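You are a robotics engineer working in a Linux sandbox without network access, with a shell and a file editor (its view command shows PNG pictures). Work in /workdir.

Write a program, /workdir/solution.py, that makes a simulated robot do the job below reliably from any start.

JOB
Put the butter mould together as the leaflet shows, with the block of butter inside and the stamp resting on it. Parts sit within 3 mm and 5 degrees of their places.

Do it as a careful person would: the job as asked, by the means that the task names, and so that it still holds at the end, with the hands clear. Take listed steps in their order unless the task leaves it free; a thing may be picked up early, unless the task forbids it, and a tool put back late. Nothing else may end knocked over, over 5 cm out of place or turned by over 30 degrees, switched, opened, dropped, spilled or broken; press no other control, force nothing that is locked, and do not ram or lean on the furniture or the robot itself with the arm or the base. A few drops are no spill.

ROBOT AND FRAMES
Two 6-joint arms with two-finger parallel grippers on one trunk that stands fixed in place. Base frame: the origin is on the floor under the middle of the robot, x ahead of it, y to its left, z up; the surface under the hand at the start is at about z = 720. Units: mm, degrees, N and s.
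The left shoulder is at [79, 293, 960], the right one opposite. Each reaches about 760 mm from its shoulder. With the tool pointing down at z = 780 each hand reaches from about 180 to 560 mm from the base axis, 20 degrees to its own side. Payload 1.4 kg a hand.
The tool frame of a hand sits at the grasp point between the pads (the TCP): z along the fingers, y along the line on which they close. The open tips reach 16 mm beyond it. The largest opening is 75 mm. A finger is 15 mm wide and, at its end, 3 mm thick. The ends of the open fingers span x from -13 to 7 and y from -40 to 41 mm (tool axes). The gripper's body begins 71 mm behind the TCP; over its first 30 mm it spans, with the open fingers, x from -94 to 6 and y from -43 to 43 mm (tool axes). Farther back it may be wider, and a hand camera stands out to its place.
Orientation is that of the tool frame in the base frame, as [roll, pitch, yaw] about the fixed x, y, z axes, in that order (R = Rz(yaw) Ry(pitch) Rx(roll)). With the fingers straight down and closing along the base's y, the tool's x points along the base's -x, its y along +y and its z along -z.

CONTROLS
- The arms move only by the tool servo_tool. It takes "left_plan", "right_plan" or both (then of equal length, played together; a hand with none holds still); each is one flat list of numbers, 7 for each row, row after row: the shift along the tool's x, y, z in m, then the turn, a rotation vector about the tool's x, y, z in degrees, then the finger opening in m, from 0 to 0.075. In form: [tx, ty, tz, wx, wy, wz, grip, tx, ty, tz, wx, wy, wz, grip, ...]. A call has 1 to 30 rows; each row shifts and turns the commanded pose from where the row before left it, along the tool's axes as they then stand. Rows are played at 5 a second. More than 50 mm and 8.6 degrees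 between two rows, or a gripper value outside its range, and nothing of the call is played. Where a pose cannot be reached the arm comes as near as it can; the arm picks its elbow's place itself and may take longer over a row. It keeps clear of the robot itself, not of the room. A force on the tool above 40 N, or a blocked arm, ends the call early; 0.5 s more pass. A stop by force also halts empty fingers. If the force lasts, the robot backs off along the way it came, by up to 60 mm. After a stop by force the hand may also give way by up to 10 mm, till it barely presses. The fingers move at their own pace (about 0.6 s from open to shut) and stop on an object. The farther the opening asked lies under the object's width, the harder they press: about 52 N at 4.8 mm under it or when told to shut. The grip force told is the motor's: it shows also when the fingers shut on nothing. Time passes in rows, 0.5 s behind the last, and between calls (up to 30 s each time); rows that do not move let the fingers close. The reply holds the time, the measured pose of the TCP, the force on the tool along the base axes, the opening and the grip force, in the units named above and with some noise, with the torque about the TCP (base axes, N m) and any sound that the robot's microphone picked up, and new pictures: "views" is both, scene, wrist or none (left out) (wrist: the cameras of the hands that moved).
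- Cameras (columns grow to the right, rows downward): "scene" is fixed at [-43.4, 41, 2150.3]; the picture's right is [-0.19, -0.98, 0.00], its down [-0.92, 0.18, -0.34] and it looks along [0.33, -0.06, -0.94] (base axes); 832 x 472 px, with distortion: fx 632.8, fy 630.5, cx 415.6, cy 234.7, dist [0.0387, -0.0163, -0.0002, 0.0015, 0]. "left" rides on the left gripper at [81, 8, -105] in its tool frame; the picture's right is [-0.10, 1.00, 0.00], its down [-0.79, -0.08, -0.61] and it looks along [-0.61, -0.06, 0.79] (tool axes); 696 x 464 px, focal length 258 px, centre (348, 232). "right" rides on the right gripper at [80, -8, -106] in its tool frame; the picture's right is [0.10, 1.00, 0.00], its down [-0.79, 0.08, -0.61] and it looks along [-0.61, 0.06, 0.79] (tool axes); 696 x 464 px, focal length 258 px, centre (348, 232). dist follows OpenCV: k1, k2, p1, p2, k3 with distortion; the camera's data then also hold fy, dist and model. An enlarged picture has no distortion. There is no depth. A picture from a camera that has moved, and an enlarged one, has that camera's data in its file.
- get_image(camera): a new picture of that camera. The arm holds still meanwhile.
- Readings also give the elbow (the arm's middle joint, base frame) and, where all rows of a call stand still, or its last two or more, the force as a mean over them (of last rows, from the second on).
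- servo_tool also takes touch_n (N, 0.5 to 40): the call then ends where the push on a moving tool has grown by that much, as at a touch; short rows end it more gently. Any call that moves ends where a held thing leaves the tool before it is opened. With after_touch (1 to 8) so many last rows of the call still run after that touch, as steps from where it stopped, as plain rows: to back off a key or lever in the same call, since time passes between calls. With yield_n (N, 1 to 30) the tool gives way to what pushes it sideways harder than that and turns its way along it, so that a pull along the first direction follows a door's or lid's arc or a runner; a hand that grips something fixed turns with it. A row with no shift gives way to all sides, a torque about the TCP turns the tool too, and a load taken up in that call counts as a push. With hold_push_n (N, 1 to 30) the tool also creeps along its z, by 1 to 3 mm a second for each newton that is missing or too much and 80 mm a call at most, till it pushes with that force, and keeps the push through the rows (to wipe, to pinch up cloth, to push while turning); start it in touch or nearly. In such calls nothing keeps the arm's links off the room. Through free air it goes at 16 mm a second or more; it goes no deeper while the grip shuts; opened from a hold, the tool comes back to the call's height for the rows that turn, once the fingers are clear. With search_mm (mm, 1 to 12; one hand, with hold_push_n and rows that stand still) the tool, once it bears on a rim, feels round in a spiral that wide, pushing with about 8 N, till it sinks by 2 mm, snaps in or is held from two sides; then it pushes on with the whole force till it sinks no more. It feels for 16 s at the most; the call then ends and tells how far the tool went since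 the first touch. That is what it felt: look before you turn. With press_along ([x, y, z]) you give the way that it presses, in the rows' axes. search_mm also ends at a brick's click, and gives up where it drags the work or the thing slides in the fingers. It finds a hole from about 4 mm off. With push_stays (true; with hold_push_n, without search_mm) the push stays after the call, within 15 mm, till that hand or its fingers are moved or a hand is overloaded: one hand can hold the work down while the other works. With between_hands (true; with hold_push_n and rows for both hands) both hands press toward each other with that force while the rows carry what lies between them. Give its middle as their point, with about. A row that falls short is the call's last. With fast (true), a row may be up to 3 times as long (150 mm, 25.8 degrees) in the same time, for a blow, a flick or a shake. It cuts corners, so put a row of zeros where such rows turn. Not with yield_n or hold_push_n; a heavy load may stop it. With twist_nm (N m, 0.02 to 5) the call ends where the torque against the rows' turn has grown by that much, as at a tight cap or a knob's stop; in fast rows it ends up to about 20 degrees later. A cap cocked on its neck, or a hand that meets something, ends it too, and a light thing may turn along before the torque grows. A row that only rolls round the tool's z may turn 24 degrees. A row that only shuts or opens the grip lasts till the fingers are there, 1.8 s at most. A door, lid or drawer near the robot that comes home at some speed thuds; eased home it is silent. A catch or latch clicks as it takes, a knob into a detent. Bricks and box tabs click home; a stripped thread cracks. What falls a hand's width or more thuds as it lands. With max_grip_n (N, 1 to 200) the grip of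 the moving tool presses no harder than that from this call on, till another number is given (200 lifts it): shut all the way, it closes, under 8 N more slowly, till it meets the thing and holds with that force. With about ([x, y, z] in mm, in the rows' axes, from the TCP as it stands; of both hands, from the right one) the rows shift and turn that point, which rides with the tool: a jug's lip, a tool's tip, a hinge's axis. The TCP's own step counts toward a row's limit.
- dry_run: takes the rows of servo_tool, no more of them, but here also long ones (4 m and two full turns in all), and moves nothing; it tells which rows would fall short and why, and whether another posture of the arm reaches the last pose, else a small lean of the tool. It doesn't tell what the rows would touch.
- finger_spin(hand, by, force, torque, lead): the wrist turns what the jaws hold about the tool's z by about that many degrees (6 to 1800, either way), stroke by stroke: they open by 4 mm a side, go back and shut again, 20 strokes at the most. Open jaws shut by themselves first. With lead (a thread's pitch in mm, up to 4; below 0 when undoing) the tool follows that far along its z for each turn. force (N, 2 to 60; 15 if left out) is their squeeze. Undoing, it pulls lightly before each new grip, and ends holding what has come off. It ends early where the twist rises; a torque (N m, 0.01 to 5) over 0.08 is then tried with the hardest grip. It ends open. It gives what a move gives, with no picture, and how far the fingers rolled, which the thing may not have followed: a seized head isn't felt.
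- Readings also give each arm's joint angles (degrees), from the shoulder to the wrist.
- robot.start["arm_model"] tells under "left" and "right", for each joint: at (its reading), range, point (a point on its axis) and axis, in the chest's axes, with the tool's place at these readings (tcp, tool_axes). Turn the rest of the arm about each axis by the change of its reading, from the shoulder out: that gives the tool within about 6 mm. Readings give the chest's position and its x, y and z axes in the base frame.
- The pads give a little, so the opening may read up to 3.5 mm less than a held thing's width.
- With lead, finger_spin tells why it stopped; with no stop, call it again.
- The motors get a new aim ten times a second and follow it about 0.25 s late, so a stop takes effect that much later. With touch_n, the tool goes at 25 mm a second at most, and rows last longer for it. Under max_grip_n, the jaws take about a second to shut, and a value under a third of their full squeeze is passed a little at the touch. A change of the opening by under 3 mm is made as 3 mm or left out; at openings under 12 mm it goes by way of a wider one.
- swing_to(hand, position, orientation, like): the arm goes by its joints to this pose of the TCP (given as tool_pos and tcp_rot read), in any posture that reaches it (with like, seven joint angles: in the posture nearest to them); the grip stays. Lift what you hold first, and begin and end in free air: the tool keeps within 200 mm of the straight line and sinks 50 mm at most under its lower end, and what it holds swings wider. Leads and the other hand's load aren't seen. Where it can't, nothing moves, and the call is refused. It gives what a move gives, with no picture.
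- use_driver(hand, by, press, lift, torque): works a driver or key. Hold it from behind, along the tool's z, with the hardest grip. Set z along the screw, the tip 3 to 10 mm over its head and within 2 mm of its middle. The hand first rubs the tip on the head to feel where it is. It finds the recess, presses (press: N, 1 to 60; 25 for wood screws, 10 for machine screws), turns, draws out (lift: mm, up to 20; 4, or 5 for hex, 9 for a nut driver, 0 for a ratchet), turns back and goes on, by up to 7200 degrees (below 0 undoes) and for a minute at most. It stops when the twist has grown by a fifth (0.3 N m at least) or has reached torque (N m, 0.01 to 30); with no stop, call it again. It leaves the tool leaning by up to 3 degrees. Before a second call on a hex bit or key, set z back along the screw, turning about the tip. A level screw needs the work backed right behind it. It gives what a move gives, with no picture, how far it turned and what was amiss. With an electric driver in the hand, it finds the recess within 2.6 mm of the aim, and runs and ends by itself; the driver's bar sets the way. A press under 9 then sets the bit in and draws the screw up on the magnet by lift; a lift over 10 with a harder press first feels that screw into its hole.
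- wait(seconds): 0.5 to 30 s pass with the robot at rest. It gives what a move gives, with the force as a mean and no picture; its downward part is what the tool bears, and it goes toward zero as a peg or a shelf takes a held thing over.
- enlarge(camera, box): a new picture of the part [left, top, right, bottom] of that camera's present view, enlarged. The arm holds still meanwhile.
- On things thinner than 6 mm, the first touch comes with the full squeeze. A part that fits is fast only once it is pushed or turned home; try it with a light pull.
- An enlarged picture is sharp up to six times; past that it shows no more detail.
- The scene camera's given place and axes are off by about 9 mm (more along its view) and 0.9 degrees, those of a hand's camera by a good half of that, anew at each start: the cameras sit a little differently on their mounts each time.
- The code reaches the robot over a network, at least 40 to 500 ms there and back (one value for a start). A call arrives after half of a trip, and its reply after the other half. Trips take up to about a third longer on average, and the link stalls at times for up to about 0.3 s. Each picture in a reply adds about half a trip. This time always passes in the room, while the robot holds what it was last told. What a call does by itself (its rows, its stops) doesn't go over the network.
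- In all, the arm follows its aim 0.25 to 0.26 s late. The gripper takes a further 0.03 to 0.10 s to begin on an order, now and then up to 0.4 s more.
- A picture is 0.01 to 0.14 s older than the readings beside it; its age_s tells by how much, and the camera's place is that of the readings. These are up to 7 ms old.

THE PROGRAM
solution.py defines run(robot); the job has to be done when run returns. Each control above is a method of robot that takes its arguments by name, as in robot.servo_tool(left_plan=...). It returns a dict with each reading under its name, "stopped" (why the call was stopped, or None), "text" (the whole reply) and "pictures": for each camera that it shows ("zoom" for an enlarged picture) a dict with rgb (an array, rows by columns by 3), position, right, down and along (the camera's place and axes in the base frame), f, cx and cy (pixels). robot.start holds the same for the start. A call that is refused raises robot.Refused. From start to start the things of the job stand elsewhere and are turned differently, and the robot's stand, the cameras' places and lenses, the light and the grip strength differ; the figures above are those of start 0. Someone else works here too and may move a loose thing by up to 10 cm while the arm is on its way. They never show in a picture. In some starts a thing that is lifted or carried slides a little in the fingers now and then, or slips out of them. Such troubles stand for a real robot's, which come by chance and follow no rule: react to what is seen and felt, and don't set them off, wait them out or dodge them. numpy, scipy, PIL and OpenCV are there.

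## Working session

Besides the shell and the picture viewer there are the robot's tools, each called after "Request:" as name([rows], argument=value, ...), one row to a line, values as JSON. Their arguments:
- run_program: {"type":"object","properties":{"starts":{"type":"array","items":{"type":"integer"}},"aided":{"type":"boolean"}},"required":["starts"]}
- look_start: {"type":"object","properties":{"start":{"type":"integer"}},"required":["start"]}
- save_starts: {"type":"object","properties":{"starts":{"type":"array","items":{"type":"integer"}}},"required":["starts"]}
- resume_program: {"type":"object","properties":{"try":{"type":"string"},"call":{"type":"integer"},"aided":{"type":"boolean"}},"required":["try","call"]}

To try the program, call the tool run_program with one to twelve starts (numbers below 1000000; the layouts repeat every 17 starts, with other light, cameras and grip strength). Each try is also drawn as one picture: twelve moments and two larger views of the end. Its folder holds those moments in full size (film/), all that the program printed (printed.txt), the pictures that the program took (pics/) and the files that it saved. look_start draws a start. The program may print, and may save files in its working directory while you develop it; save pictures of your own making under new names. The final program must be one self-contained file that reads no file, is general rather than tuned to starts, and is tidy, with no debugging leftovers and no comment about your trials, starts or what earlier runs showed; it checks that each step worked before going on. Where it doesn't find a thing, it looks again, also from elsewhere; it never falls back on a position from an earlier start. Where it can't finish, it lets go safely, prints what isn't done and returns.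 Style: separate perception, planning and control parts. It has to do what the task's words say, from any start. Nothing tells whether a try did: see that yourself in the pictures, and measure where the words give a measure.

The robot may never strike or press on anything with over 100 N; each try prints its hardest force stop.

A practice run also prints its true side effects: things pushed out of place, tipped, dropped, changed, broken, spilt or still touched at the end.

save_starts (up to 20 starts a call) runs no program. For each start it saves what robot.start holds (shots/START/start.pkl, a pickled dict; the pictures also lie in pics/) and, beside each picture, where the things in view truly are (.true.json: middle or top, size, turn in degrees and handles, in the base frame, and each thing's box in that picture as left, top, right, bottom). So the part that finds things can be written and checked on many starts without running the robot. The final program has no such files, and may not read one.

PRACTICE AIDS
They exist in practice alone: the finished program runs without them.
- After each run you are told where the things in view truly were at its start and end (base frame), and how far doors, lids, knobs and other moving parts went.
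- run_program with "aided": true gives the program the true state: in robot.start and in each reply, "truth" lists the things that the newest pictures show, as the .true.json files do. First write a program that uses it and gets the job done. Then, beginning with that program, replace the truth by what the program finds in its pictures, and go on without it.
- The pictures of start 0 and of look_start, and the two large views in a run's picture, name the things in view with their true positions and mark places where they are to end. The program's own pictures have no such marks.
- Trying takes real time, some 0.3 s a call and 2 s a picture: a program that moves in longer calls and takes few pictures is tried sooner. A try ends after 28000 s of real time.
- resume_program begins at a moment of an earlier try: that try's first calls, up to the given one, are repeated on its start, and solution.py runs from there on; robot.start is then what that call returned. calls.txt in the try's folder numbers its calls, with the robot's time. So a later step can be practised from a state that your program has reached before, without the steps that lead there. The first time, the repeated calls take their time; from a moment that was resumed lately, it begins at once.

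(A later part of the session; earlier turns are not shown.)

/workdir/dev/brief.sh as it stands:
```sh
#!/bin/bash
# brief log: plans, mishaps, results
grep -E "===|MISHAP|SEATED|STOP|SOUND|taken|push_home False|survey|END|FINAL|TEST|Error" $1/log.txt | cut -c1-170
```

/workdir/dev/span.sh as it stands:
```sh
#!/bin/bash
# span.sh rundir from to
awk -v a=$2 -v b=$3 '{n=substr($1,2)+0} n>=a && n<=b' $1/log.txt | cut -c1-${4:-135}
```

Request:
run_program(starts=[41,45,46,47,48,50], aided=true)

```text
start 41: the program ran to its end; ended at 295 s after 94 calls; force stops 0; side effects: none; picture: runs/037_start41/film.png
truly, at the start (base frame, mm): butter mould base middle [468.0, 63.0, 731.0], turned -171.0 degrees; grooved side board middle [651.0, 295.0, 763.0], turned -89.0 degrees; dark end board middle [477.0, 329.0, 758.0], turned -79.0 degrees; grooved side board middle [571.0, 294.0, 763.0], turned -89.0 degrees; dark end board middle [466.0, 388.0, 758.0], turned -79.0 degrees; mould hoop middle [585.0, -289.0, 728.0], turned 155.0 degrees; block of cold butter middle [531.0, -152.0, 743.0], turned -11.0 degrees; butter stamp middle [366.0, -318.0, 749.0], turned -63.0 degrees; short board rack middle [471.0, 358.0, 732.0], turned 11.0 degrees; butter slab middle [381.0, -160.0, 725.0], turned -89.0 degrees; long board rack middle [611.0, 294.0, 732.0], turned -89.0 degrees
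truly, at the end (base frame, mm): butter mould base middle [448.0, 28.0, 731.0], turned -172.0 degrees; grooved side board middle [651.0, 295.0, 763.0], turned -89.0 degrees; dark end board middle [477.0, 330.0, 758.0], turned -79.0 degrees; grooved side board middle [440.0, 237.0, 800.0], turned -88.0 degrees; dark end board middle [465.0, 388.0, 758.0], turned -79.0 degrees; mould hoop middle [585.0, -289.0, 728.0], turned 155.0 degrees; block of cold butter middle [531.0, -152.0, 743.0], turned -11.0 degrees; butter stamp middle [366.0, -318.0, 749.0], turned -63.0 degrees; short board rack middle [471.0, 358.0, 732.0], turned 11.0 degrees; butter slab middle [381.0, -160.0, 725.0], turned -89.0 degrees; long board rack middle [612.0, 294.0, 732.0], turned -90.0 degrees
Trouble: the side board lies otherwise than thought
Trouble: the side board left the fingers
Trouble: the left arm has no free way
Trouble: row 21 steps farther than a row can; nothing moved
Trouble: row 21 steps farther than a row can; nothing moved
Trouble: row 21 steps farther than a row can; nothing moved
Not in place: side board, side board, end board, end board, hoop, butter, stamp

start 45: the program ran to its end; ended at 1127 s after 627 calls; force stops 0; side effects: none; picture: runs/037_start45/film.png
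truly, at the start (base frame, mm): butter mould base middle [530.0, -120.0, 731.0], turned -121.0 degrees; grooved side board middle [691.0, 196.0, 763.0], turned -68.0 degrees; dark end board middle [497.0, 141.0, 758.0], turned -91.0 degrees; grooved side board middle [617.0, 165.0, 763.0], turned -68.0 degrees; dark end board middle [498.0, 201.0, 758.0], turned -91.0 degrees; mould hoop middle [605.0, -445.0, 728.0], turned -83.0 degrees; block of cold butter middle [358.0, -274.0, 743.0], turned 87.0 degrees; butter stamp middle [475.0, -516.0, 749.0], turned -91.0 degrees; butter slab middle [444.0, -338.0, 725.0], turned -92.0 degrees; short board rack middle [498.0, 171.0, 732.0], turned -1.0 degrees
truly, at the end (base frame, mm): butter mould base middle [455.0, -82.0, 731.0], turned -107.0 degrees; grooved side board middle [423.0, -73.0, 767.0], turned 73.0 degrees; dark end board middle [440.0, -132.0, 772.0], turned -107.0 degrees; grooved side board middle [487.0, -92.0, 767.0], turned -107.0 degrees; dark end board middle [470.0, -32.0, 772.0], turned -107.0 degrees; mould hoop middle [455.0, -83.0, 794.0], turned -107.0 degrees; block of cold butter middle [456.0, -82.0, 765.0], turned -107.0 degrees; butter stamp middle [454.0, -80.0, 817.0], turned 73.0 degrees; butter slab middle [444.0, -338.0, 725.0], turned -92.0 degrees; short board rack middle [497.0, 168.0, 732.0], turned -3.0 degrees
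Trouble: the side board left the fingers
Trouble: the fingers did not get down to the side board
Trouble: the side board lies otherwise than thought
Trouble: the side board is not where it was
Trouble: the left arm has no free way
Trouble: the end board left the fingers
Trouble: the butter left the fingers
Trouble: row 1 steps farther than a row can; nothing moved
Trouble: the stamp left the fingers
Trouble: the stamp left the fingers
The mould is put together.

start 46: the program ran to its end; ended at 1155 s after 577 calls; force stops 0; side effects: none; picture: runs/037_start46/film.png
truly, at the start (base frame, mm): butter mould base middle [511.0, -216.0, 731.0], turned 89.0 degrees; grooved side board middle [538.0, 210.0, 763.0], turned -101.0 degrees; dark end board middle [317.0, 173.0, 758.0], turned -58.0 degrees; grooved side board middle [460.0, 226.0, 763.0], turned -101.0 degrees; dark end board middle [285.0, 224.0, 758.0], turned -58.0 degrees; mould hoop middle [502.0, -475.0, 728.0], turned 33.0 degrees; block of cold butter middle [261.0, -68.0, 743.0], turned -81.0 degrees; butter stamp middle [286.0, -512.0, 749.0], turned -78.0 degrees; butter slab middle [283.0, -234.0, 725.0], turned -96.0 degrees; short board rack middle [301.0, 198.0, 732.0], turned 32.0 degrees; long board rack middle [499.0, 218.0, 732.0], turned -101.0 degrees; butter mould leaflet middle [738.0, -27.0, 853.0], turned -94.0 degrees
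truly, at the end (base frame, mm): butter mould base middle [431.0, -140.0, 731.0], turned 103.0 degrees; grooved side board middle [398.0, -147.0, 767.0], turned 103.0 degrees; dark end board middle [441.0, -190.0, 772.0], turned 103.0 degrees; grooved side board middle [463.0, -132.0, 767.0], turned -77.0 degrees; dark end board middle [419.0, -88.0, 772.0], turned -77.0 degrees; mould hoop middle [430.0, -139.0, 794.0], turned 103.0 degrees; block of cold butter middle [431.0, -138.0, 765.0], turned -77.0 degrees; butter stamp middle [429.0, -138.0, 817.0], turned -77.0 degrees; butter slab middle [283.0, -234.0, 725.0], turned -96.0 degrees; short board rack middle [299.0, 201.0, 732.0], turned 33.0 degrees; long board rack middle [499.0, 218.0, 732.0], turned -102.0 degrees
Trouble: the side board lies otherwise than thought
Trouble: the side board left the fingers
Trouble: the end board left the fingers
Trouble: the hoop left the fingers
Trouble: the butter left the fingers
Trouble: the stamp left the fingers
The mould is put together.

start 47: the program ran to its end; ended at 1558 s after 769 calls; force stops 0; side effects: none; picture: runs/037_start47/film.png
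truly, at the start (base frame, mm): butter mould base middle [529.0, -204.0, 731.0], turned -48.0 degrees; grooved side board middle [761.0, -21.0, 763.0], turned -162.0 degrees; dark end board middle [549.0, 64.0, 758.0], turned -148.0 degrees; grooved side board middle [736.0, 55.0, 763.0], turned -162.0 degrees; dark end board middle [600.0, 96.0, 758.0], turned -148.0 degrees; mould hoop middle [352.0, -561.0, 728.0], turned -72.0 degrees; block of cold butter middle [297.0, -120.0, 743.0], turned 67.0 degrees; butter stamp middle [392.0, -395.0, 749.0], turned -153.0 degrees; butter slab middle [271.0, -273.0, 725.0], turned -130.0 degrees
truly, at the end (base frame, mm): butter mould base middle [429.0, -136.0, 731.0], turned -90.0 degrees; grooved side board middle [462.0, -136.0, 767.0], turned -90.0 degrees; dark end board middle [427.0, -188.0, 772.0], turned -90.0 degrees; grooved side board middle [395.0, -135.0, 767.0], turned 90.0 degrees; dark end board middle [428.0, -83.0, 772.0], turned -90.0 degrees; mould hoop middle [428.0, -135.0, 794.0], turned -90.0 degrees; butter stamp middle [428.0, -135.0, 817.0], turned -91.0 degrees; butter slab middle [271.0, -273.0, 725.0], turned -130.0 degrees
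Trouble: the side board left the fingers
Trouble: the side board left the fingers
Trouble: the side board lies otherwise than thought
Trouble: the right arm has no free way
Trouble: the side board lies otherwise than thought
Trouble: row 22 steps farther than a row can; nothing moved
Trouble: row 21 steps farther than a row can; nothing moved
Trouble: row 20 steps farther than a row can; nothing moved
Trouble: row 22 steps farther than a row can; nothing moved
Trouble: row 20 steps farther than a row can; nothing moved
Trouble: the end board left the fingers
Trouble: the stamp left the fingers
Trouble: the stamp is nowhere to be seen
Trouble: the stamp is nowhere to be seen
The mould is put together.

start 48: the program ran to its end; ended at 1512 s after 712 calls; force stops 0; side effects: none; picture: runs/037_start48/film.png
truly, at the start (base frame, mm): butter mould base middle [575.0, -62.0, 731.0], turned 54.0 degrees; grooved side board middle [592.0, 186.0, 763.0], turned -110.0 degrees; dark end board middle [395.0, 101.0, 758.0], turned -79.0 degrees; grooved side board middle [517.0, 214.0, 763.0], turned -110.0 degrees; dark end board middle [384.0, 160.0, 758.0], turned -79.0 degrees; mould hoop middle [594.0, -323.0, 728.0], turned 179.0 degrees; block of cold butter middle [392.0, -40.0, 743.0], turned 65.0 degrees; butter stamp middle [503.0, -532.0, 749.0], turned 71.0 degrees; butter slab middle [400.0, -303.0, 725.0], turned -91.0 degrees; short board rack middle [389.0, 131.0, 732.0], turned 11.0 degrees; long board rack middle [555.0, 200.0, 732.0], turned -110.0 degrees
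truly, at the end (base frame, mm): butter mould base middle [506.0, -141.0, 731.0], turned 93.0 degrees; grooved side board middle [486.0, -373.0, 755.0], turned -83.0 degrees; dark end board middle [395.0, 101.0, 758.0], turned -79.0 degrees; grooved side board middle [522.0, 138.0, 745.0], turned -93.0 degrees; dark end board middle [384.0, 160.0, 758.0], turned -79.0 degrees; mould hoop middle [594.0, -323.0, 728.0], turned 179.0 degrees; block of cold butter middle [392.0, -40.0, 743.0], turned 65.0 degrees; butter stamp middle [506.0, -539.0, 749.0], turned 65.0 degrees; butter slab middle [399.0, -323.0, 725.0], turned -101.0 degrees; short board rack middle [389.0, 131.0, 732.0], turned 11.0 degrees; long board rack middle [559.0, 195.0, 732.0], turned -113.0 degrees
Trouble: the side board left the fingers
Trouble: the side board left the fingers
Trouble: the side board is not where it was
Trouble: the side board is not where it was
Trouble: the side board does not go in as it is held
Trouble: the side board does not go in as it is held
Trouble: the side board does not go in as it is held
Not in place: side board, side board, end board, end board, hoop, butter, stamp

start 50: the program ran to its end; ended at 918 s after 446 calls; force stops 0; side effects: none; picture: runs/037_start50/film.png
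truly, at the start (base frame, mm): butter mould base middle [493.0, -63.0, 731.0], turned -30.0 degrees; grooved side board middle [589.0, 154.0, 763.0], turned -111.0 degrees; dark end board middle [410.0, 160.0, 758.0], turned -74.0 degrees; grooved side board middle [514.0, 183.0, 763.0], turned -111.0 degrees; dark end board middle [394.0, 218.0, 758.0], turned -74.0 degrees; mould hoop middle [674.0, -479.0, 728.0], turned -130.0 degrees; block of cold butter middle [475.0, -350.0, 750.0], turned -94.0 degrees; butter stamp middle [346.0, -473.0, 749.0], turned 97.0 degrees; short board rack middle [402.0, 189.0, 732.0], turned 16.0 degrees; butter slab middle [407.0, -323.0, 725.0], turned -83.0 degrees; long board rack middle [551.0, 168.0, 732.0], turned -111.0 degrees
truly, at the end (base frame, mm): butter mould base middle [450.0, -84.0, 731.0], turned -57.0 degrees; grooved side board middle [422.0, -102.0, 767.0], turned 123.0 degrees; dark end board middle [343.0, 78.0, 725.0], turned 21.0 degrees; grooved side board middle [478.0, -66.0, 767.0], turned -57.0 degrees; dark end board middle [422.0, -40.0, 772.0], turned -58.0 degrees; mould hoop middle [674.0, -479.0, 728.0], turned -130.0 degrees; block of cold butter middle [475.0, -350.0, 750.0], turned -94.0 degrees; butter stamp middle [346.0, -473.0, 749.0], turned 97.0 degrees; butter slab middle [407.0, -323.0, 725.0], turned -83.0 degrees; short board rack middle [402.0, 192.0, 732.0], turned 16.0 degrees; long board rack middle [553.0, 167.0, 732.0], turned -111.0 degrees
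Trouble: the side board lies otherwise than thought
Trouble: the side board left the fingers
Trouble: the side board left the fingers
Trouble: the side board lies otherwise than thought
Trouble: the side board lies otherwise than thought
Trouble: the end board left the fingers
Trouble: the end board left the fingers
Trouble: the fingers did not close on the end board
Trouble: the fingers did not close on the end board
Trouble: the end board lies otherwise than thought
Trouble: no hand has a way to make the next step
Trouble: no hand has a way to make the next step
Trouble: no hand has a way to make the next step
Not in place: end board, hoop, butter, stamp
```

```bash
cd /workdir; for s in 41 48 50; do echo == $s; bash dev/brief.sh runs/037_start$s | grep -v STOP | cut -c1-150; done
```

```text
== 41
[19 7s]  survey 21 lost []
[19 7s] === PLAN base left cost 10.7 [-3.  0. 31.  0.  0.  0.] TABLE [448.5  18.5] [56.   2.5] z
[29 60s]  taken, width 53.8 N 51.1 in hand [ 0.8  0.  -0.3  0.  -0.3  0. ]
[34 69s] === PLAN side board left cost 0.7 [-3.   0.3 61.  -3.   0.   0. ] SEAT [ 0.  33.5]
[37 76s] MISHAP the side board lies otherwise than thought in take
[38 78s] === PLAN side board left cost 0.7 [-3.  -0.3 61.   3.   0.   0. ] SEAT [ 0.  33.5]
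[51 101s]  taken, width 11.5 N 51.6 in hand [-2.  -0.4  0.2 -0.5  0.1  0.1]
[51 101s] TEST DROP at row 7 of 28
[54 106s] MISHAP the side board left the fingers in travel
[63 115s]  survey 48 lost []
[63 115s] === PLAN side board left cost 8.6 [  -0.4   16.7   34.4   28.1 -114.6 -105. ] TABLE [464.8 202.3] [ 86.  131.3] x
[77 175s]  taken, width 69.7 N 51.3 in hand [ 0.9  0.4 -0.3  0.2 -0.1  0.2]
[85 190s] === PLAN side board left cost 1.6 [-41.6   0.   58.7   0.  -30.    0. ] SEAT [ 0.  33.5]
[86 214s] MISHAP the left arm has no free way in travel
[87 219s] === PLAN side board left cost 3.6 [-41.6   0.   58.7   0.  -30.    0. ] SEAT [ 0.  33.5]
[89 242s] === PLAN side board left cost 3.6 [-41.6   0.   58.7   0.  -30.    0. ] SEAT [ 0.  33.5]
[91 267s] === PLAN side board left cost 3.6 [-41.6   0.   58.7   0.  -30.    0. ] SEAT [ 0.  33.5]
[94 295s] FINAL S[-238.2 -236.1  763. ]83 S[ -21.2 -208.1  800. ]84 E[ -70.7 -295.   758. ]93 E[ -66.9 -354.1  758. ]93 H[-91.5 333.  728. ]-33 Bu[-57
[94 295s] END real 565 s cpu 169 s
== 48
[19 9s]  survey 21 lost []
[19 9s] === PLAN base right cost 18.7 [-64.    0.   30.4   0.  -10.    0. ] TABLE [508.6 -61. ] [68.1 13.5] z
[40 81s]  taken, width 53.8 N 60.0 in hand [-1.9  0.  -2.7  0.   0.4  0. ]
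[45 90s] === PLAN side board left cost 3.9 [-19.6   0.   61.7   0.   30.    0. ] SEAT [ 0.  33.5]
[58 114s]  taken, width 11.3 N 60.2 in hand [ 0.5 -0.9  0.  -0.7 -0.4 -0.3]
[58 114s] TEST DROP at row 15 of 45
[60 120s] SOUND [('heard', 'thud')]
[61 122s] MISHAP the side board left the fingers in travel
[69 128s]  survey 49 lost []
[69 128s] === PLAN side board right cost 5.1 [ 42.7  -0.   55.4  90.   -0.  155.9] SEAT [ -0.  -33.5]
[82 176s]  taken, width 11.3 N 60.5 in hand [ 2.2 -0.2 -0.9 -0.  -0.8  0.1]
[83 178s] MISHAP the side board left the fingers in travel
[94 190s]  survey 71 lost ['side board']
[98 202s]  survey 77 lost ['side board']
[103 215s]  survey 83 lost ['side board']
[111 229s]  survey 101 lost []
[111 229s] === PLAN side board left cost 23.5 [-79.7  -0.1  91.  -72.8  17.7  35.8] SHOVE [611.8 150.7] [35.8  0. ] y
[127 291s]  survey 110 lost ['side board']
[134 301s]  survey 128 lost []
[134 301s] === PLAN side board left cost 22.3 [-95.    7.7  70.8 -70.1   0.   38.4] SHOVE [598.3 131.4] [40.  0.] y
[171 399s]  survey 150 lost []
[171 399s] === PLAN side board right cost 29.2 [54.5 11.6 35.  45.5 97.5 97.5] TABLE [ 472.6 -396.7] [560.9 179.6] x
[183 446s]  taken, width 69.1 N 59.9 in hand [-1.4  0.9  0.   0.5 -0.   0.3]
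[191 461s] === PLAN side board right cost 10.0 [  1.6  11.5  35.  -86.   31.3 -31.3] TABLE [ 382.8 -152.2] [258.8  23.7] x
[204 503s]  taken, width 69.6 N 60.0 in hand [-1.  -0.2 -0.1  0.1 -0.3 -0.2]
[213 518s] MISHAP the side board is not where it was in deliver
[221 526s]  survey 182 lost []
[221 526s] === PLAN side board right cost 19.0 [-53.6   8.7  35.  -87.8 -23.5  23.5] TABLE [ 530.8 -434.1] [339.1 172. ] x
[233 568s]  taken, width 69.4 N 60.7 in hand [-0.3 -0.6  0.1 -0.  -0.1  0.1]
[243 584s] MISHAP the side board is not where it was in deliver
[250 591s]  survey 208 lost []
[250 591s] === PLAN side board right cost 6.4 [ 48.4 -16.7  35.   87.8  23.5  23.5] TABLE [ 416.5 -512.2] [111.  106.6] x
[270 652s]  taken, width 69.4 N 60.1 in hand [-1.   1.3  0.8  0.2  0.8 -0.1]
[277 669s] === PLAN base right cost 13.0 [-33.   0.  31.   0.   0.   0.] TABLE [ 513.1 -130.2] [68.9 30.7] z
[291 715s]  taken, width 53.8 N 60.7 in hand [0.7 0.  0.4 0.  0.1 0. ]
[296 727s] === PLAN side board right cost 0.9 [-0.8  0.  61.7  0.  20.   0. ] SEAT [ -0.  -33.5]
[309 752s]  taken, width 11.3 N 60.3 in hand [-1.1 -0.3 -0.3 -0.1  0.5  0.1]
[348 826s]  > push_home False
[364 857s]  > push_home False
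[384 895s]  > push_home False
[410 945s]  > push_home False
[428 978s]  > push_home False
[429 982s] MISHAP the side board does not go in as it is held in deliver
[430 985s] === ONWARD side board right cost 1.3  SEAT [ -0.  -33.5]
[474 1062s]  > push_home False
[489 1092s]  > push_home False
[511 1133s]  > push_home False
[532 1172s]  > push_home False
[549 1203s]  > push_home False
[550 1207s] MISHAP the side board does not go in as it is held in deliver
[551 1209s] === ONWARD side board right cost 1.2 [ 2.7 -0.  64.6 -0.2 25.3 -0.3] TABLE [ 457.9 -459.5] [371.8  19.5] z
[558 1228s] === PLAN side board right cost 0.0 [-3.  0. 61.  0.  0.  0.] SEAT [ 0.  33.5]
[570 1246s]  taken, width 11.3 N 60.1 in hand [ 0.9  0.5  2.   0.6 -0.2  0.1]
[597 1298s]  > push_home False
[628 1350s]  > push_home False
[663 1417s]  > push_home False
[686 1458s]  > push_home False
[702 1484s]  > push_home False
[703 1486s] MISHAP the side board does not go in as it is held in deliver
[704 1489s] === ONWARD side board right cost 0.9 [-3.2  0.5 62.7 -0.3  0.9 -0.4] TABLE [ 488.5 -376.1] [281.6 175.9] z
[712 1512s] FINAL S[-230.6   32.1  755. ]184 S[277.8 -30.6 745. ]174 E[247.5  98.2 758. ]188 E[307.  106.1 758. ]188 H[-186.4  -78.4  728. ]86 Bu[106.
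[712 1512s] END real 2920 s cpu 315 s
== 50
[19 8s]  survey 21 lost []
[19 8s] === PLAN side board left cost 1.4 [ 24.9  -0.   59.6  31.3  -0.  177.3] SEAT [ -0.  -33.5]
[22 26s] MISHAP the side board lies otherwise than thought in take
[23 29s] === PLAN side board left cost 1.4 [-24.9   0.   59.6   0.  -20.    0. ] SEAT [ 0.  33.5]
[39 54s]  taken, width 11.4 N 52.2 in hand [ 1.8  0.2 -0.9  0.2 -0.2 -0.5]
[39 54s] TEST DROP at row 5 of 27
[42 59s] MISHAP the side board left the fingers in travel
[51 66s]  survey 44 lost []
[51 66s] === PLAN side board right cost 4.2 [ 26.7  -0.   55.4  90.   -0.  155.9] SEAT [ -0.  -33.5]
[66 125s]  taken, width 11.4 N 52.1 in hand [ 1.7  0.  -3.  -0.1 -0.8  0.1]
[66 125s] TEST DROP at row 8 of 26
[69 131s] MISHAP the side board left the fingers in travel
[78 141s]  survey 66 lost []
[78 141s] === PLAN side board right cost 10.0 [ 54.2 -12.7  34.8 -36.  108.  -98.9] TABLE [393.7  70.9] [180.5 111. ] x
[90 192s]  taken, width 69.4 N 51.7 in hand [-2.3 -2.8  0.1 -4.1  0.4  0. ]
[97 206s] === PLAN base right cost 15.9 [-3.  0. 31.  0.  0.  0.] TABLE [449.1 -82. ] [50.4 30.5] z
[107 242s]  taken, width 53.8 N 52.5 in hand [-0.1  0.   0.   0.  -0.1  0. ]
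[112 253s] === PLAN side board right cost 1.2 [19.2  0.  61.7  0.  20.   0. ] SEAT [ -0.  -33.5]
[125 276s]  taken, width 11.4 N 52.3 in hand [-1.   0.2 -2.   0.2  0.7  0.6]
[143 306s]  SEATED side board
[143 306s] === PLAN side board left cost 24.3 [  88.6   17.4   49.5 -108.   -48.9  -12.7] SHOVE [501.7 164.5] [32.1  0. ] y
[147 321s] MISHAP the side board lies otherwise than thought in _advance
[148 325s] === PLAN side board left cost 21.3 [ -82.4  -16.6   43.4   61.1 -134.4   86.7] SHOVE [503.8 164.2] [32.  0.] y
[167 355s]  survey 112 lost []
[167 355s] === PLAN side board left cost 20.7 [-88.3 -12.6  44.7 -58.5 132.9 -81. ] SHOVE [492.  136.5] [38.5  0. ] y
[184 389s]  survey 133 lost []
[184 389s] === PLAN side board right cost 7.2 [-54.2   7.7  34.8 -90.7 -30.3  33. ] TABLE [425.6  97.6] [108.  134.7] x
[187 409s] MISHAP the side board lies otherwise than thought in take
[188 413s] === PLAN side board right cost 21.2 [ 54.2  -7.7  34.8 -36.  108.  -98.9] TABLE [355.3  54.4] [185.9 142.8] x
[202 436s]  taken, width 69.8 N 52.1 in hand [-1.4 -6.3 -0.5 -4.  -0.4  0.1]
[209 451s] === PLAN side board left cost 1.3 [-0.8  0.  61.7  0.  20.   0. ] TABLE [395.   62.7] [ 88.8 147.7] z
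[235 502s]  taken, width 11.4 N 52.2 in hand [ 0.   0.4  0.2  0.4 -0.  -0.4]
[243 520s] === PLAN side board right cost 0.1 [ -4.    0.   60.4   0.  -10.    0. ] SEAT [ 0.  33.5]
[256 543s]  taken, width 11.4 N 52.1 in hand [ 0.  -0.1  0.5 -0.2 -0.   0.2]
[290 603s]  SEATED side board
[290 603s] === PLAN end board left cost 0.9 [  4.9  -0.   50.6  31.3  -0.  177.3] SEAT [-52.   0.]
[303 626s]  taken, width 9.1 N 52.1 in hand [ 0.3 -0.3 -1.1 -0.3  0.1 -0.2]
[303 626s] TEST DROP at row 3 of 18
[306 630s] MISHAP the end board left the fingers in travel
[315 637s]  survey 183 lost ['end board']
[322 647s]  survey 195 lost []
[322 647s] === PLAN end board left cost 0.9 [  4.9  -0.   50.6  31.3  -0.  177.3] SEAT [-52.   0.]
[336 673s]  taken, width 9.1 N 51.8 in hand [-2.9 -0.   0.3  0.   1.  -0.5]
[371 738s]  SEATED end board
[371 738s] === PLAN end board right cost 1.0 [  5.6  -0.   49.7  46.6  -0.  173.9] SEAT [52.  0.]
[385 766s]  taken, width 9.1 N 52.4 in hand [0.2 0.3 1.8 0.2 0.2 0.4]
[385 766s] TEST DROP at row 5 of 16
[387 769s] SOUND [('heard', 'thud')]
[388 771s] MISHAP the end board left the fingers in travel
[396 779s]  survey 233 lost []
[396 779s] === PLAN end board left cost 11.9 [  1.6  17.   30.6 -81.3  32.3 -29.6] TABLE [ 379.  -170.4] [221.4 152.6] x
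[411 829s] MISHAP the fingers did not close on the end board in take
[412 835s] === PLAN end board left cost 4.4 [ -0.   12.1  36.5 -31.3  31.3  86. ] TABLE [370.7  74.4] [ 33.5 116. ] z
[431 882s] MISHAP the fingers did not close on the end board in take
[433 890s] === PLAN end board left cost 12.4 [-24.2  17.9  73.5 -80.   66.4  53. ] SHOVE [350.6   5.6] [42.3  0. ] y
[444 903s] MISHAP the end board lies otherwise than thought in _advance
[445 909s] === PLAN NO WAY
[445 909s] MISHAP no hand has a way to make the next step in _advance
[445 909s] === PLAN NO WAY
[445 909s] MISHAP no hand has a way to make the next step in _advance
[445 909s] === PLAN NO WAY
[445 909s] MISHAP no hand has a way to make the next step in _advance
[446 918s] FINAL S[ -0.2 -33.3 767. ]180 S[  0.2  33.3 767. ]0 E[-194.1   -1.5  725. ]78 E[-52.2   0.5 772. ]-1 H[453.3 -27.3 728. ]-73 Bu[ 236.7 -123
[446 918s] END real 1608 s cpu 218 s
```

```bash
cd /workdir; R=runs/037_start48; bash dev/span.sh $R 309 366 | grep -v grooves | cut -c1-130 | head -90
```

```text
[309 752s]    look 222 r S=0.90 S(3,-4,1)
[309 752s]  taken, width 11.3 N 60.3 in hand [-1.1 -0.3 -0.3 -0.1  0.5  0.1]
[309 752s]  > deliver
[311 758s]    look 223 l B=0.70 S=0.93 B(-0,33,-0) S<5,-36,-0>
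[312 758s]    look 224 r B=0.84 S=0.89 B(-0,33,-0) S<4,-34,1>
[312 758s]   REL [ 8.3  1.1 32.7  0.  -1.  -0.6] base [ 513.6 -108.3] 95.4
[312 758s]  > _land
[323 782s]    look 225 l B=0.70 S=0.93 B(-0,33,-0) S<5,-36,-0>
[324 782s]    look 226 r B=0.79 S=0.84 B(-0,33,-0) S<4,-34,1>
[324 782s]   REL [-5.5  3.  26.3 11.1  4.  -0.4] base [ 513.7 -108.2] 95.3
[334 799s]    look 227 l B=0.67 S=0.89 B(-0,33,-0) S<5,-36,-0>
[335 799s]    look 228 r B=0.82 S=0.90 B(-0,33,-0) S<4,-34,0>
[335 799s]   REL [-5.   2.2 14.1 10.6  3.6 -0.6] base [ 513.7 -108.2] 95.3
[343 814s]    look 229 l B=0.66 S=0.92 B(-0,33,-0) S<4,-35,-0>
[344 814s]    look 230 r B=0.80 S=0.92 B(-0,33,-0) S<4,-35,-0>
[344 814s]   REL [-4.6  3.4 14.6 10.9  3.6 -0.5] base [ 513.7 -108.1] 95.2
[344 814s]  > _feel_along
[347 826s]    look 231 l B=0.64 S=0.95 B(0,32,-0) S<5,-36,-1>
[348 826s]    look 232 r B=0.81 S=0.92 B(0,32,-0) S<3,-34,0>
[348 826s]   REL [ 1.1  0.2  7.5 -0.7  3.5 -0.3] base [ 513.3 -109.3] 95.1
[348 826s]  > push_home False
[350 829s]    look 233 l B=0.67 S=0.92 B(0,30,-0) S<5,-34,-0>
[351 829s]    look 234 r B=0.70 S=0.88 B(0,30,-0) S<5,-34,0>
[351 829s]   REL [ 2.1 -0.3 27.3 -0.9  0.8 -0.2] base [ 513.4 -111.1] 95.1
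[351 829s]  > _land
[354 838s]    look 235 l B=0.65 S=0.96 B(0,30,-0) S<4,-34,0>
[355 838s]    look 236 r B=0.78 S=0.90 B(0,30,-0) S<4,-34,0>
[355 838s]   REL [ 9.1  3.3 28.7 11.1 -4.  -0.1] base [ 513.2 -111. ] 95.0
[359 844s]    look 237 l B=0.63 S=0.93 B(0,30,-0) S<3,-33,0>
[360 844s]    look 238 r B=0.83 S=0.83 B(0,30,-0) S<4,-34,-0>
[360 844s]   REL [ 5.2  4.1 15.5 11.1 -3.8  0.3] base [ 513.1 -110.8] 95.0
[360 844s]  > _feel_along
[363 857s]    look 239 l B=0.62 S=0.92 B(0,30,-0) S<5,-35,-1>
[364 857s]    look 240 r B=0.76 S=0.90 B(-0,30,-0) S<5,-35,-1>
[364 857s]   REL [-15.9  -0.6   8.2   0.    2.1   1.4] base [ 512.8 -110.7] 94.9
[364 857s]  > push_home False
[366 861s]    look 241 l B=0.73 S=0.91 B(-0,32,-0) S<4,-36,-0>
```

```bash
cd /workdir && wc -l src/*.py && cat src/70_arm.py
```

```text
    10 src/00_head.py
   105 src/10_geometry.py
    78 src/20_shape.py
    56 src/22_linkage.py
    46 src/24_hand.py
    25 src/25_room.py
   198 src/26_parts.py
   275 src/30_fit.py
   179 src/35_detect.py
   429 src/40_world.py
    62 src/60_routes.py
   355 src/62_plan.py
   128 src/70_arm.py
   314 src/80_skills.py
   113 src/90_job.py
  2373 total
# ----------------------------------------------------------------------------
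# Control
# ----------------------------------------------------------------------------

class Drag:
    """How far an arm's joints rest from their aims: each droops, and trails by its friction. Both are learnt."""

    USUAL_FRICTION = np.array([0.32, 1.55, 0.9, 0.8, 0.7, 0.7])
    SCATTER = np.array([0.08, 0.15, 0.25, 0.3, 0.12, 0.12])
    SAG = np.array([0.1, 0.25, 0.3, 0.7, 0.7, 0.4])

    def __init__(self):
        self.state = np.c_[np.zeros(6), self.USUAL_FRICTION]
        self.covariance = np.c_[self.SAG, 0.25 * self.USUAL_FRICTION][:, None] ** 2 * np.eye(2)

    @staticmethod
    def _terms(joints, direction):
        """What droop and friction count for; the shoulder's friction grows as the arm leans out."""
        load = np.array([1, 0.75 + 0.65 * math.sin(math.radians(joints[1])), 1, 1, 1, 1])
        return np.c_[np.ones(6), direction * load]

    def aim(self, joints, direction=0):
        """The aims that bring the joints to some angles, if they get there moving in these directions."""
        return joints + (self.state * self._terms(joints, direction)).sum(axis=1)

    def doubt(self, amount):
        """Allows for a change of posture or load."""
        self.covariance += (amount * np.c_[self.SAG, 0.1 * self.USUAL_FRICTION])[:, None] ** 2 * np.eye(2)

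    def learn(self, joints, direction, aim, roughness):
        """Takes in where the joints came to rest for some aims; direction 0 tells nothing."""
        terms = self._terms(joints, direction) * (direction != 0)[:, None]
        shared = (self.covariance @ terms[..., None])[..., 0]
        gain = shared / ((terms * shared).sum(axis=1) + (roughness * self.SCATTER) ** 2)[:, None]
        self.state = self.state + gain * np.clip(aim - self.aim(joints, direction), -2, 2)[:, None]
        self.covariance = self.covariance - gain[..., None] * shared[:, None]


class Arm:
    """Drives one arm by its joints, leading each by as much as it drags."""

    LEAST_STEP = np.array([0.06, 0.12, 0.15, 0.15, 0.12, 0.15])

    def __init__(self, robot, side):
        self.robot, self.side, self.linkage, self.drag = robot, side, Linkage(side), Drag()
        self.read(robot.start)
        self.aim, self.direction, self.adrift, self.opening = self.joints.copy(), np.zeros(6), True, FULL_OPENING

    def read(self, reply):
        """Takes the readings of a reply; the tool's pose sharpens the rounded joint angles."""
        joints = np.delete(reply[f"{self.side}_joint angles"], 2)
        rotation = Rotation.from_euler("xyz", reply[f"{self.side}_tcp_rot"], degrees=True).as_matrix()
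        miss = to_twist(inverse(self.linkage.forward(joints)) @ pose(rotation, reply[f"{self.side}_tool_pos"]))
        weights = np.array([0.3, 0.3, 0.3, 1, 1, 1])
        system = np.vstack([self.linkage.jacobian(joints) * weights[:, None], np.eye(6)])
        self.joints = joints + np.linalg.lstsq(system, np.r_[miss * weights, np.zeros(6)], rcond=None)[0]
        self.width, self.squeeze, self.reply = reply[f"{self.side}_grip_width"], reply[f"{self.side}_grasp_force"], reply

    def _steps(self, start, end, speed):
        """Aims from `start` to `end`, a row apart."""
        count = 1
        while True:
            aims = np.linspace(start, end, count + 1)
            tools = self.linkage.forward(aims)
            longest = max(np.linalg.norm(np.diff(tools[:, :3, 3], axis=0), axis=1).max() / speed,
                          np.abs(end - start).max() / count / max(0.2 * speed, 1.0),
                          np.linalg.norm(to_twist(inverse(tools[0]) @ tools[1])[3:]) / 7.5)
            if longest <= 1:
                return list(aims[1:])
            count = max(count + 1, math.ceil(count * longest))

    def _play(self, aims, **options):
        """Sends the aims as rows; tells whether all of them were played."""
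        for first in range(0, len(aims), 30):
            batch = aims[first:first + 30]
            tools = self.linkage.forward([self.aim] + batch)
            rows = [np.r_[to_twist(step) * (1e-3, 1e-3, 1e-3, 1, 1, 1), self.opening * 1e-3]
                    for step in inverse(tools[:-1]) @ tools[1:]]
            self.read(self.robot.servo_tool(**{f"{self.side}_plan": np.ravel(rows).tolist()}, **options))
            self.aim = batch[-1]
            if self.reply["stopped"] or any("out of reach" in key for key in self.reply):
                self.aim, self.direction, self.adrift = self.drag.aim(self.joints), np.zeros(6), True
                self.drag.doubt(3)
                return False
        return True

    def follow(self, path, speed=30.0, free=True):
        """Moves through joint targets at `speed` mm a row. A move through free air teaches how the joints drag."""
        aims, here, moved, direction = [self.aim], self.joints, np.zeros(6), self.direction
        for target in np.clip(path, self.linkage.LOW + 1, self.linkage.HIGH - 1.5):
            moving = np.abs(target - here) > self.LEAST_STEP
            moved = np.where(moving, np.where(moved * (target - here) > 0, moved, 0) + target - here, moved)
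            turning, direction = moving & (np.sign(moved) != direction), np.where(moving, np.sign(moved), direction)
            if turning.any():
                aims += self._steps(aims[-1], np.where(turning, self.drag.aim(here, 0.7 * direction), aims[-1]), 45)
            still = np.clip(aims[-1], self.drag.aim(here, -1), self.drag.aim(here, 1))
            aims += self._steps(aims[-1], np.where(moving, self.drag.aim(target, direction), still), speed)
            here = np.where(moving, target, here)
        self.drag.doubt(0.08 + 0.02 * np.abs(here - self.joints).max())
        start, self.direction, done = self.joints, direction, self._play(aims[1:] + aims[-1:])
        if done and free:
            stirred, short = direction * (self.joints - start) > 0.05, direction * (here - self.joints) > 0
            telling = (np.abs(moved) > 2 * self.LEAST_STEP) & (stirred | short)
            self.drag.learn(self.joints, direction * telling, self.aim, 1 + (speed / 15) ** 2)
        return done

    def relax(self):
        """Stops pushing against whatever the tool bears on."""
        self.direction = np.zeros(6)
        return self._play(self._steps(self.aim, self.drag.aim(self.joints), 6))

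    def anchor(self):
        """Sends the aim as an absolute pose; at the start and after a stop the robot's own may differ from it."""
        tool = self.linkage.forward(self.aim)
        angles = Rotation.from_matrix(tool[:3, :3]).as_euler("xyz", degrees=True)
        self.read(self.robot.swing_to(hand=self.side, position=tool[:3, 3].tolist(), orientation=angles.tolist(),
                                      like=np.insert(self.aim, 2, 0).tolist()))
        self.adrift, self.direction, self.drag = False, np.zeros(6), Drag()

    def grip(self, opening, force):
        """Sets the fingers, and waits until they have come to rest."""
        self.opening = opening
        self.drag.doubt(0.7)
        for _ in range(4):
            before = self.width
            self._play([self.aim] * 3, max_grip_n=force)
            if abs(self.width - opening) < 1.5 or abs(self.width - before) < 1.0:
                return
```

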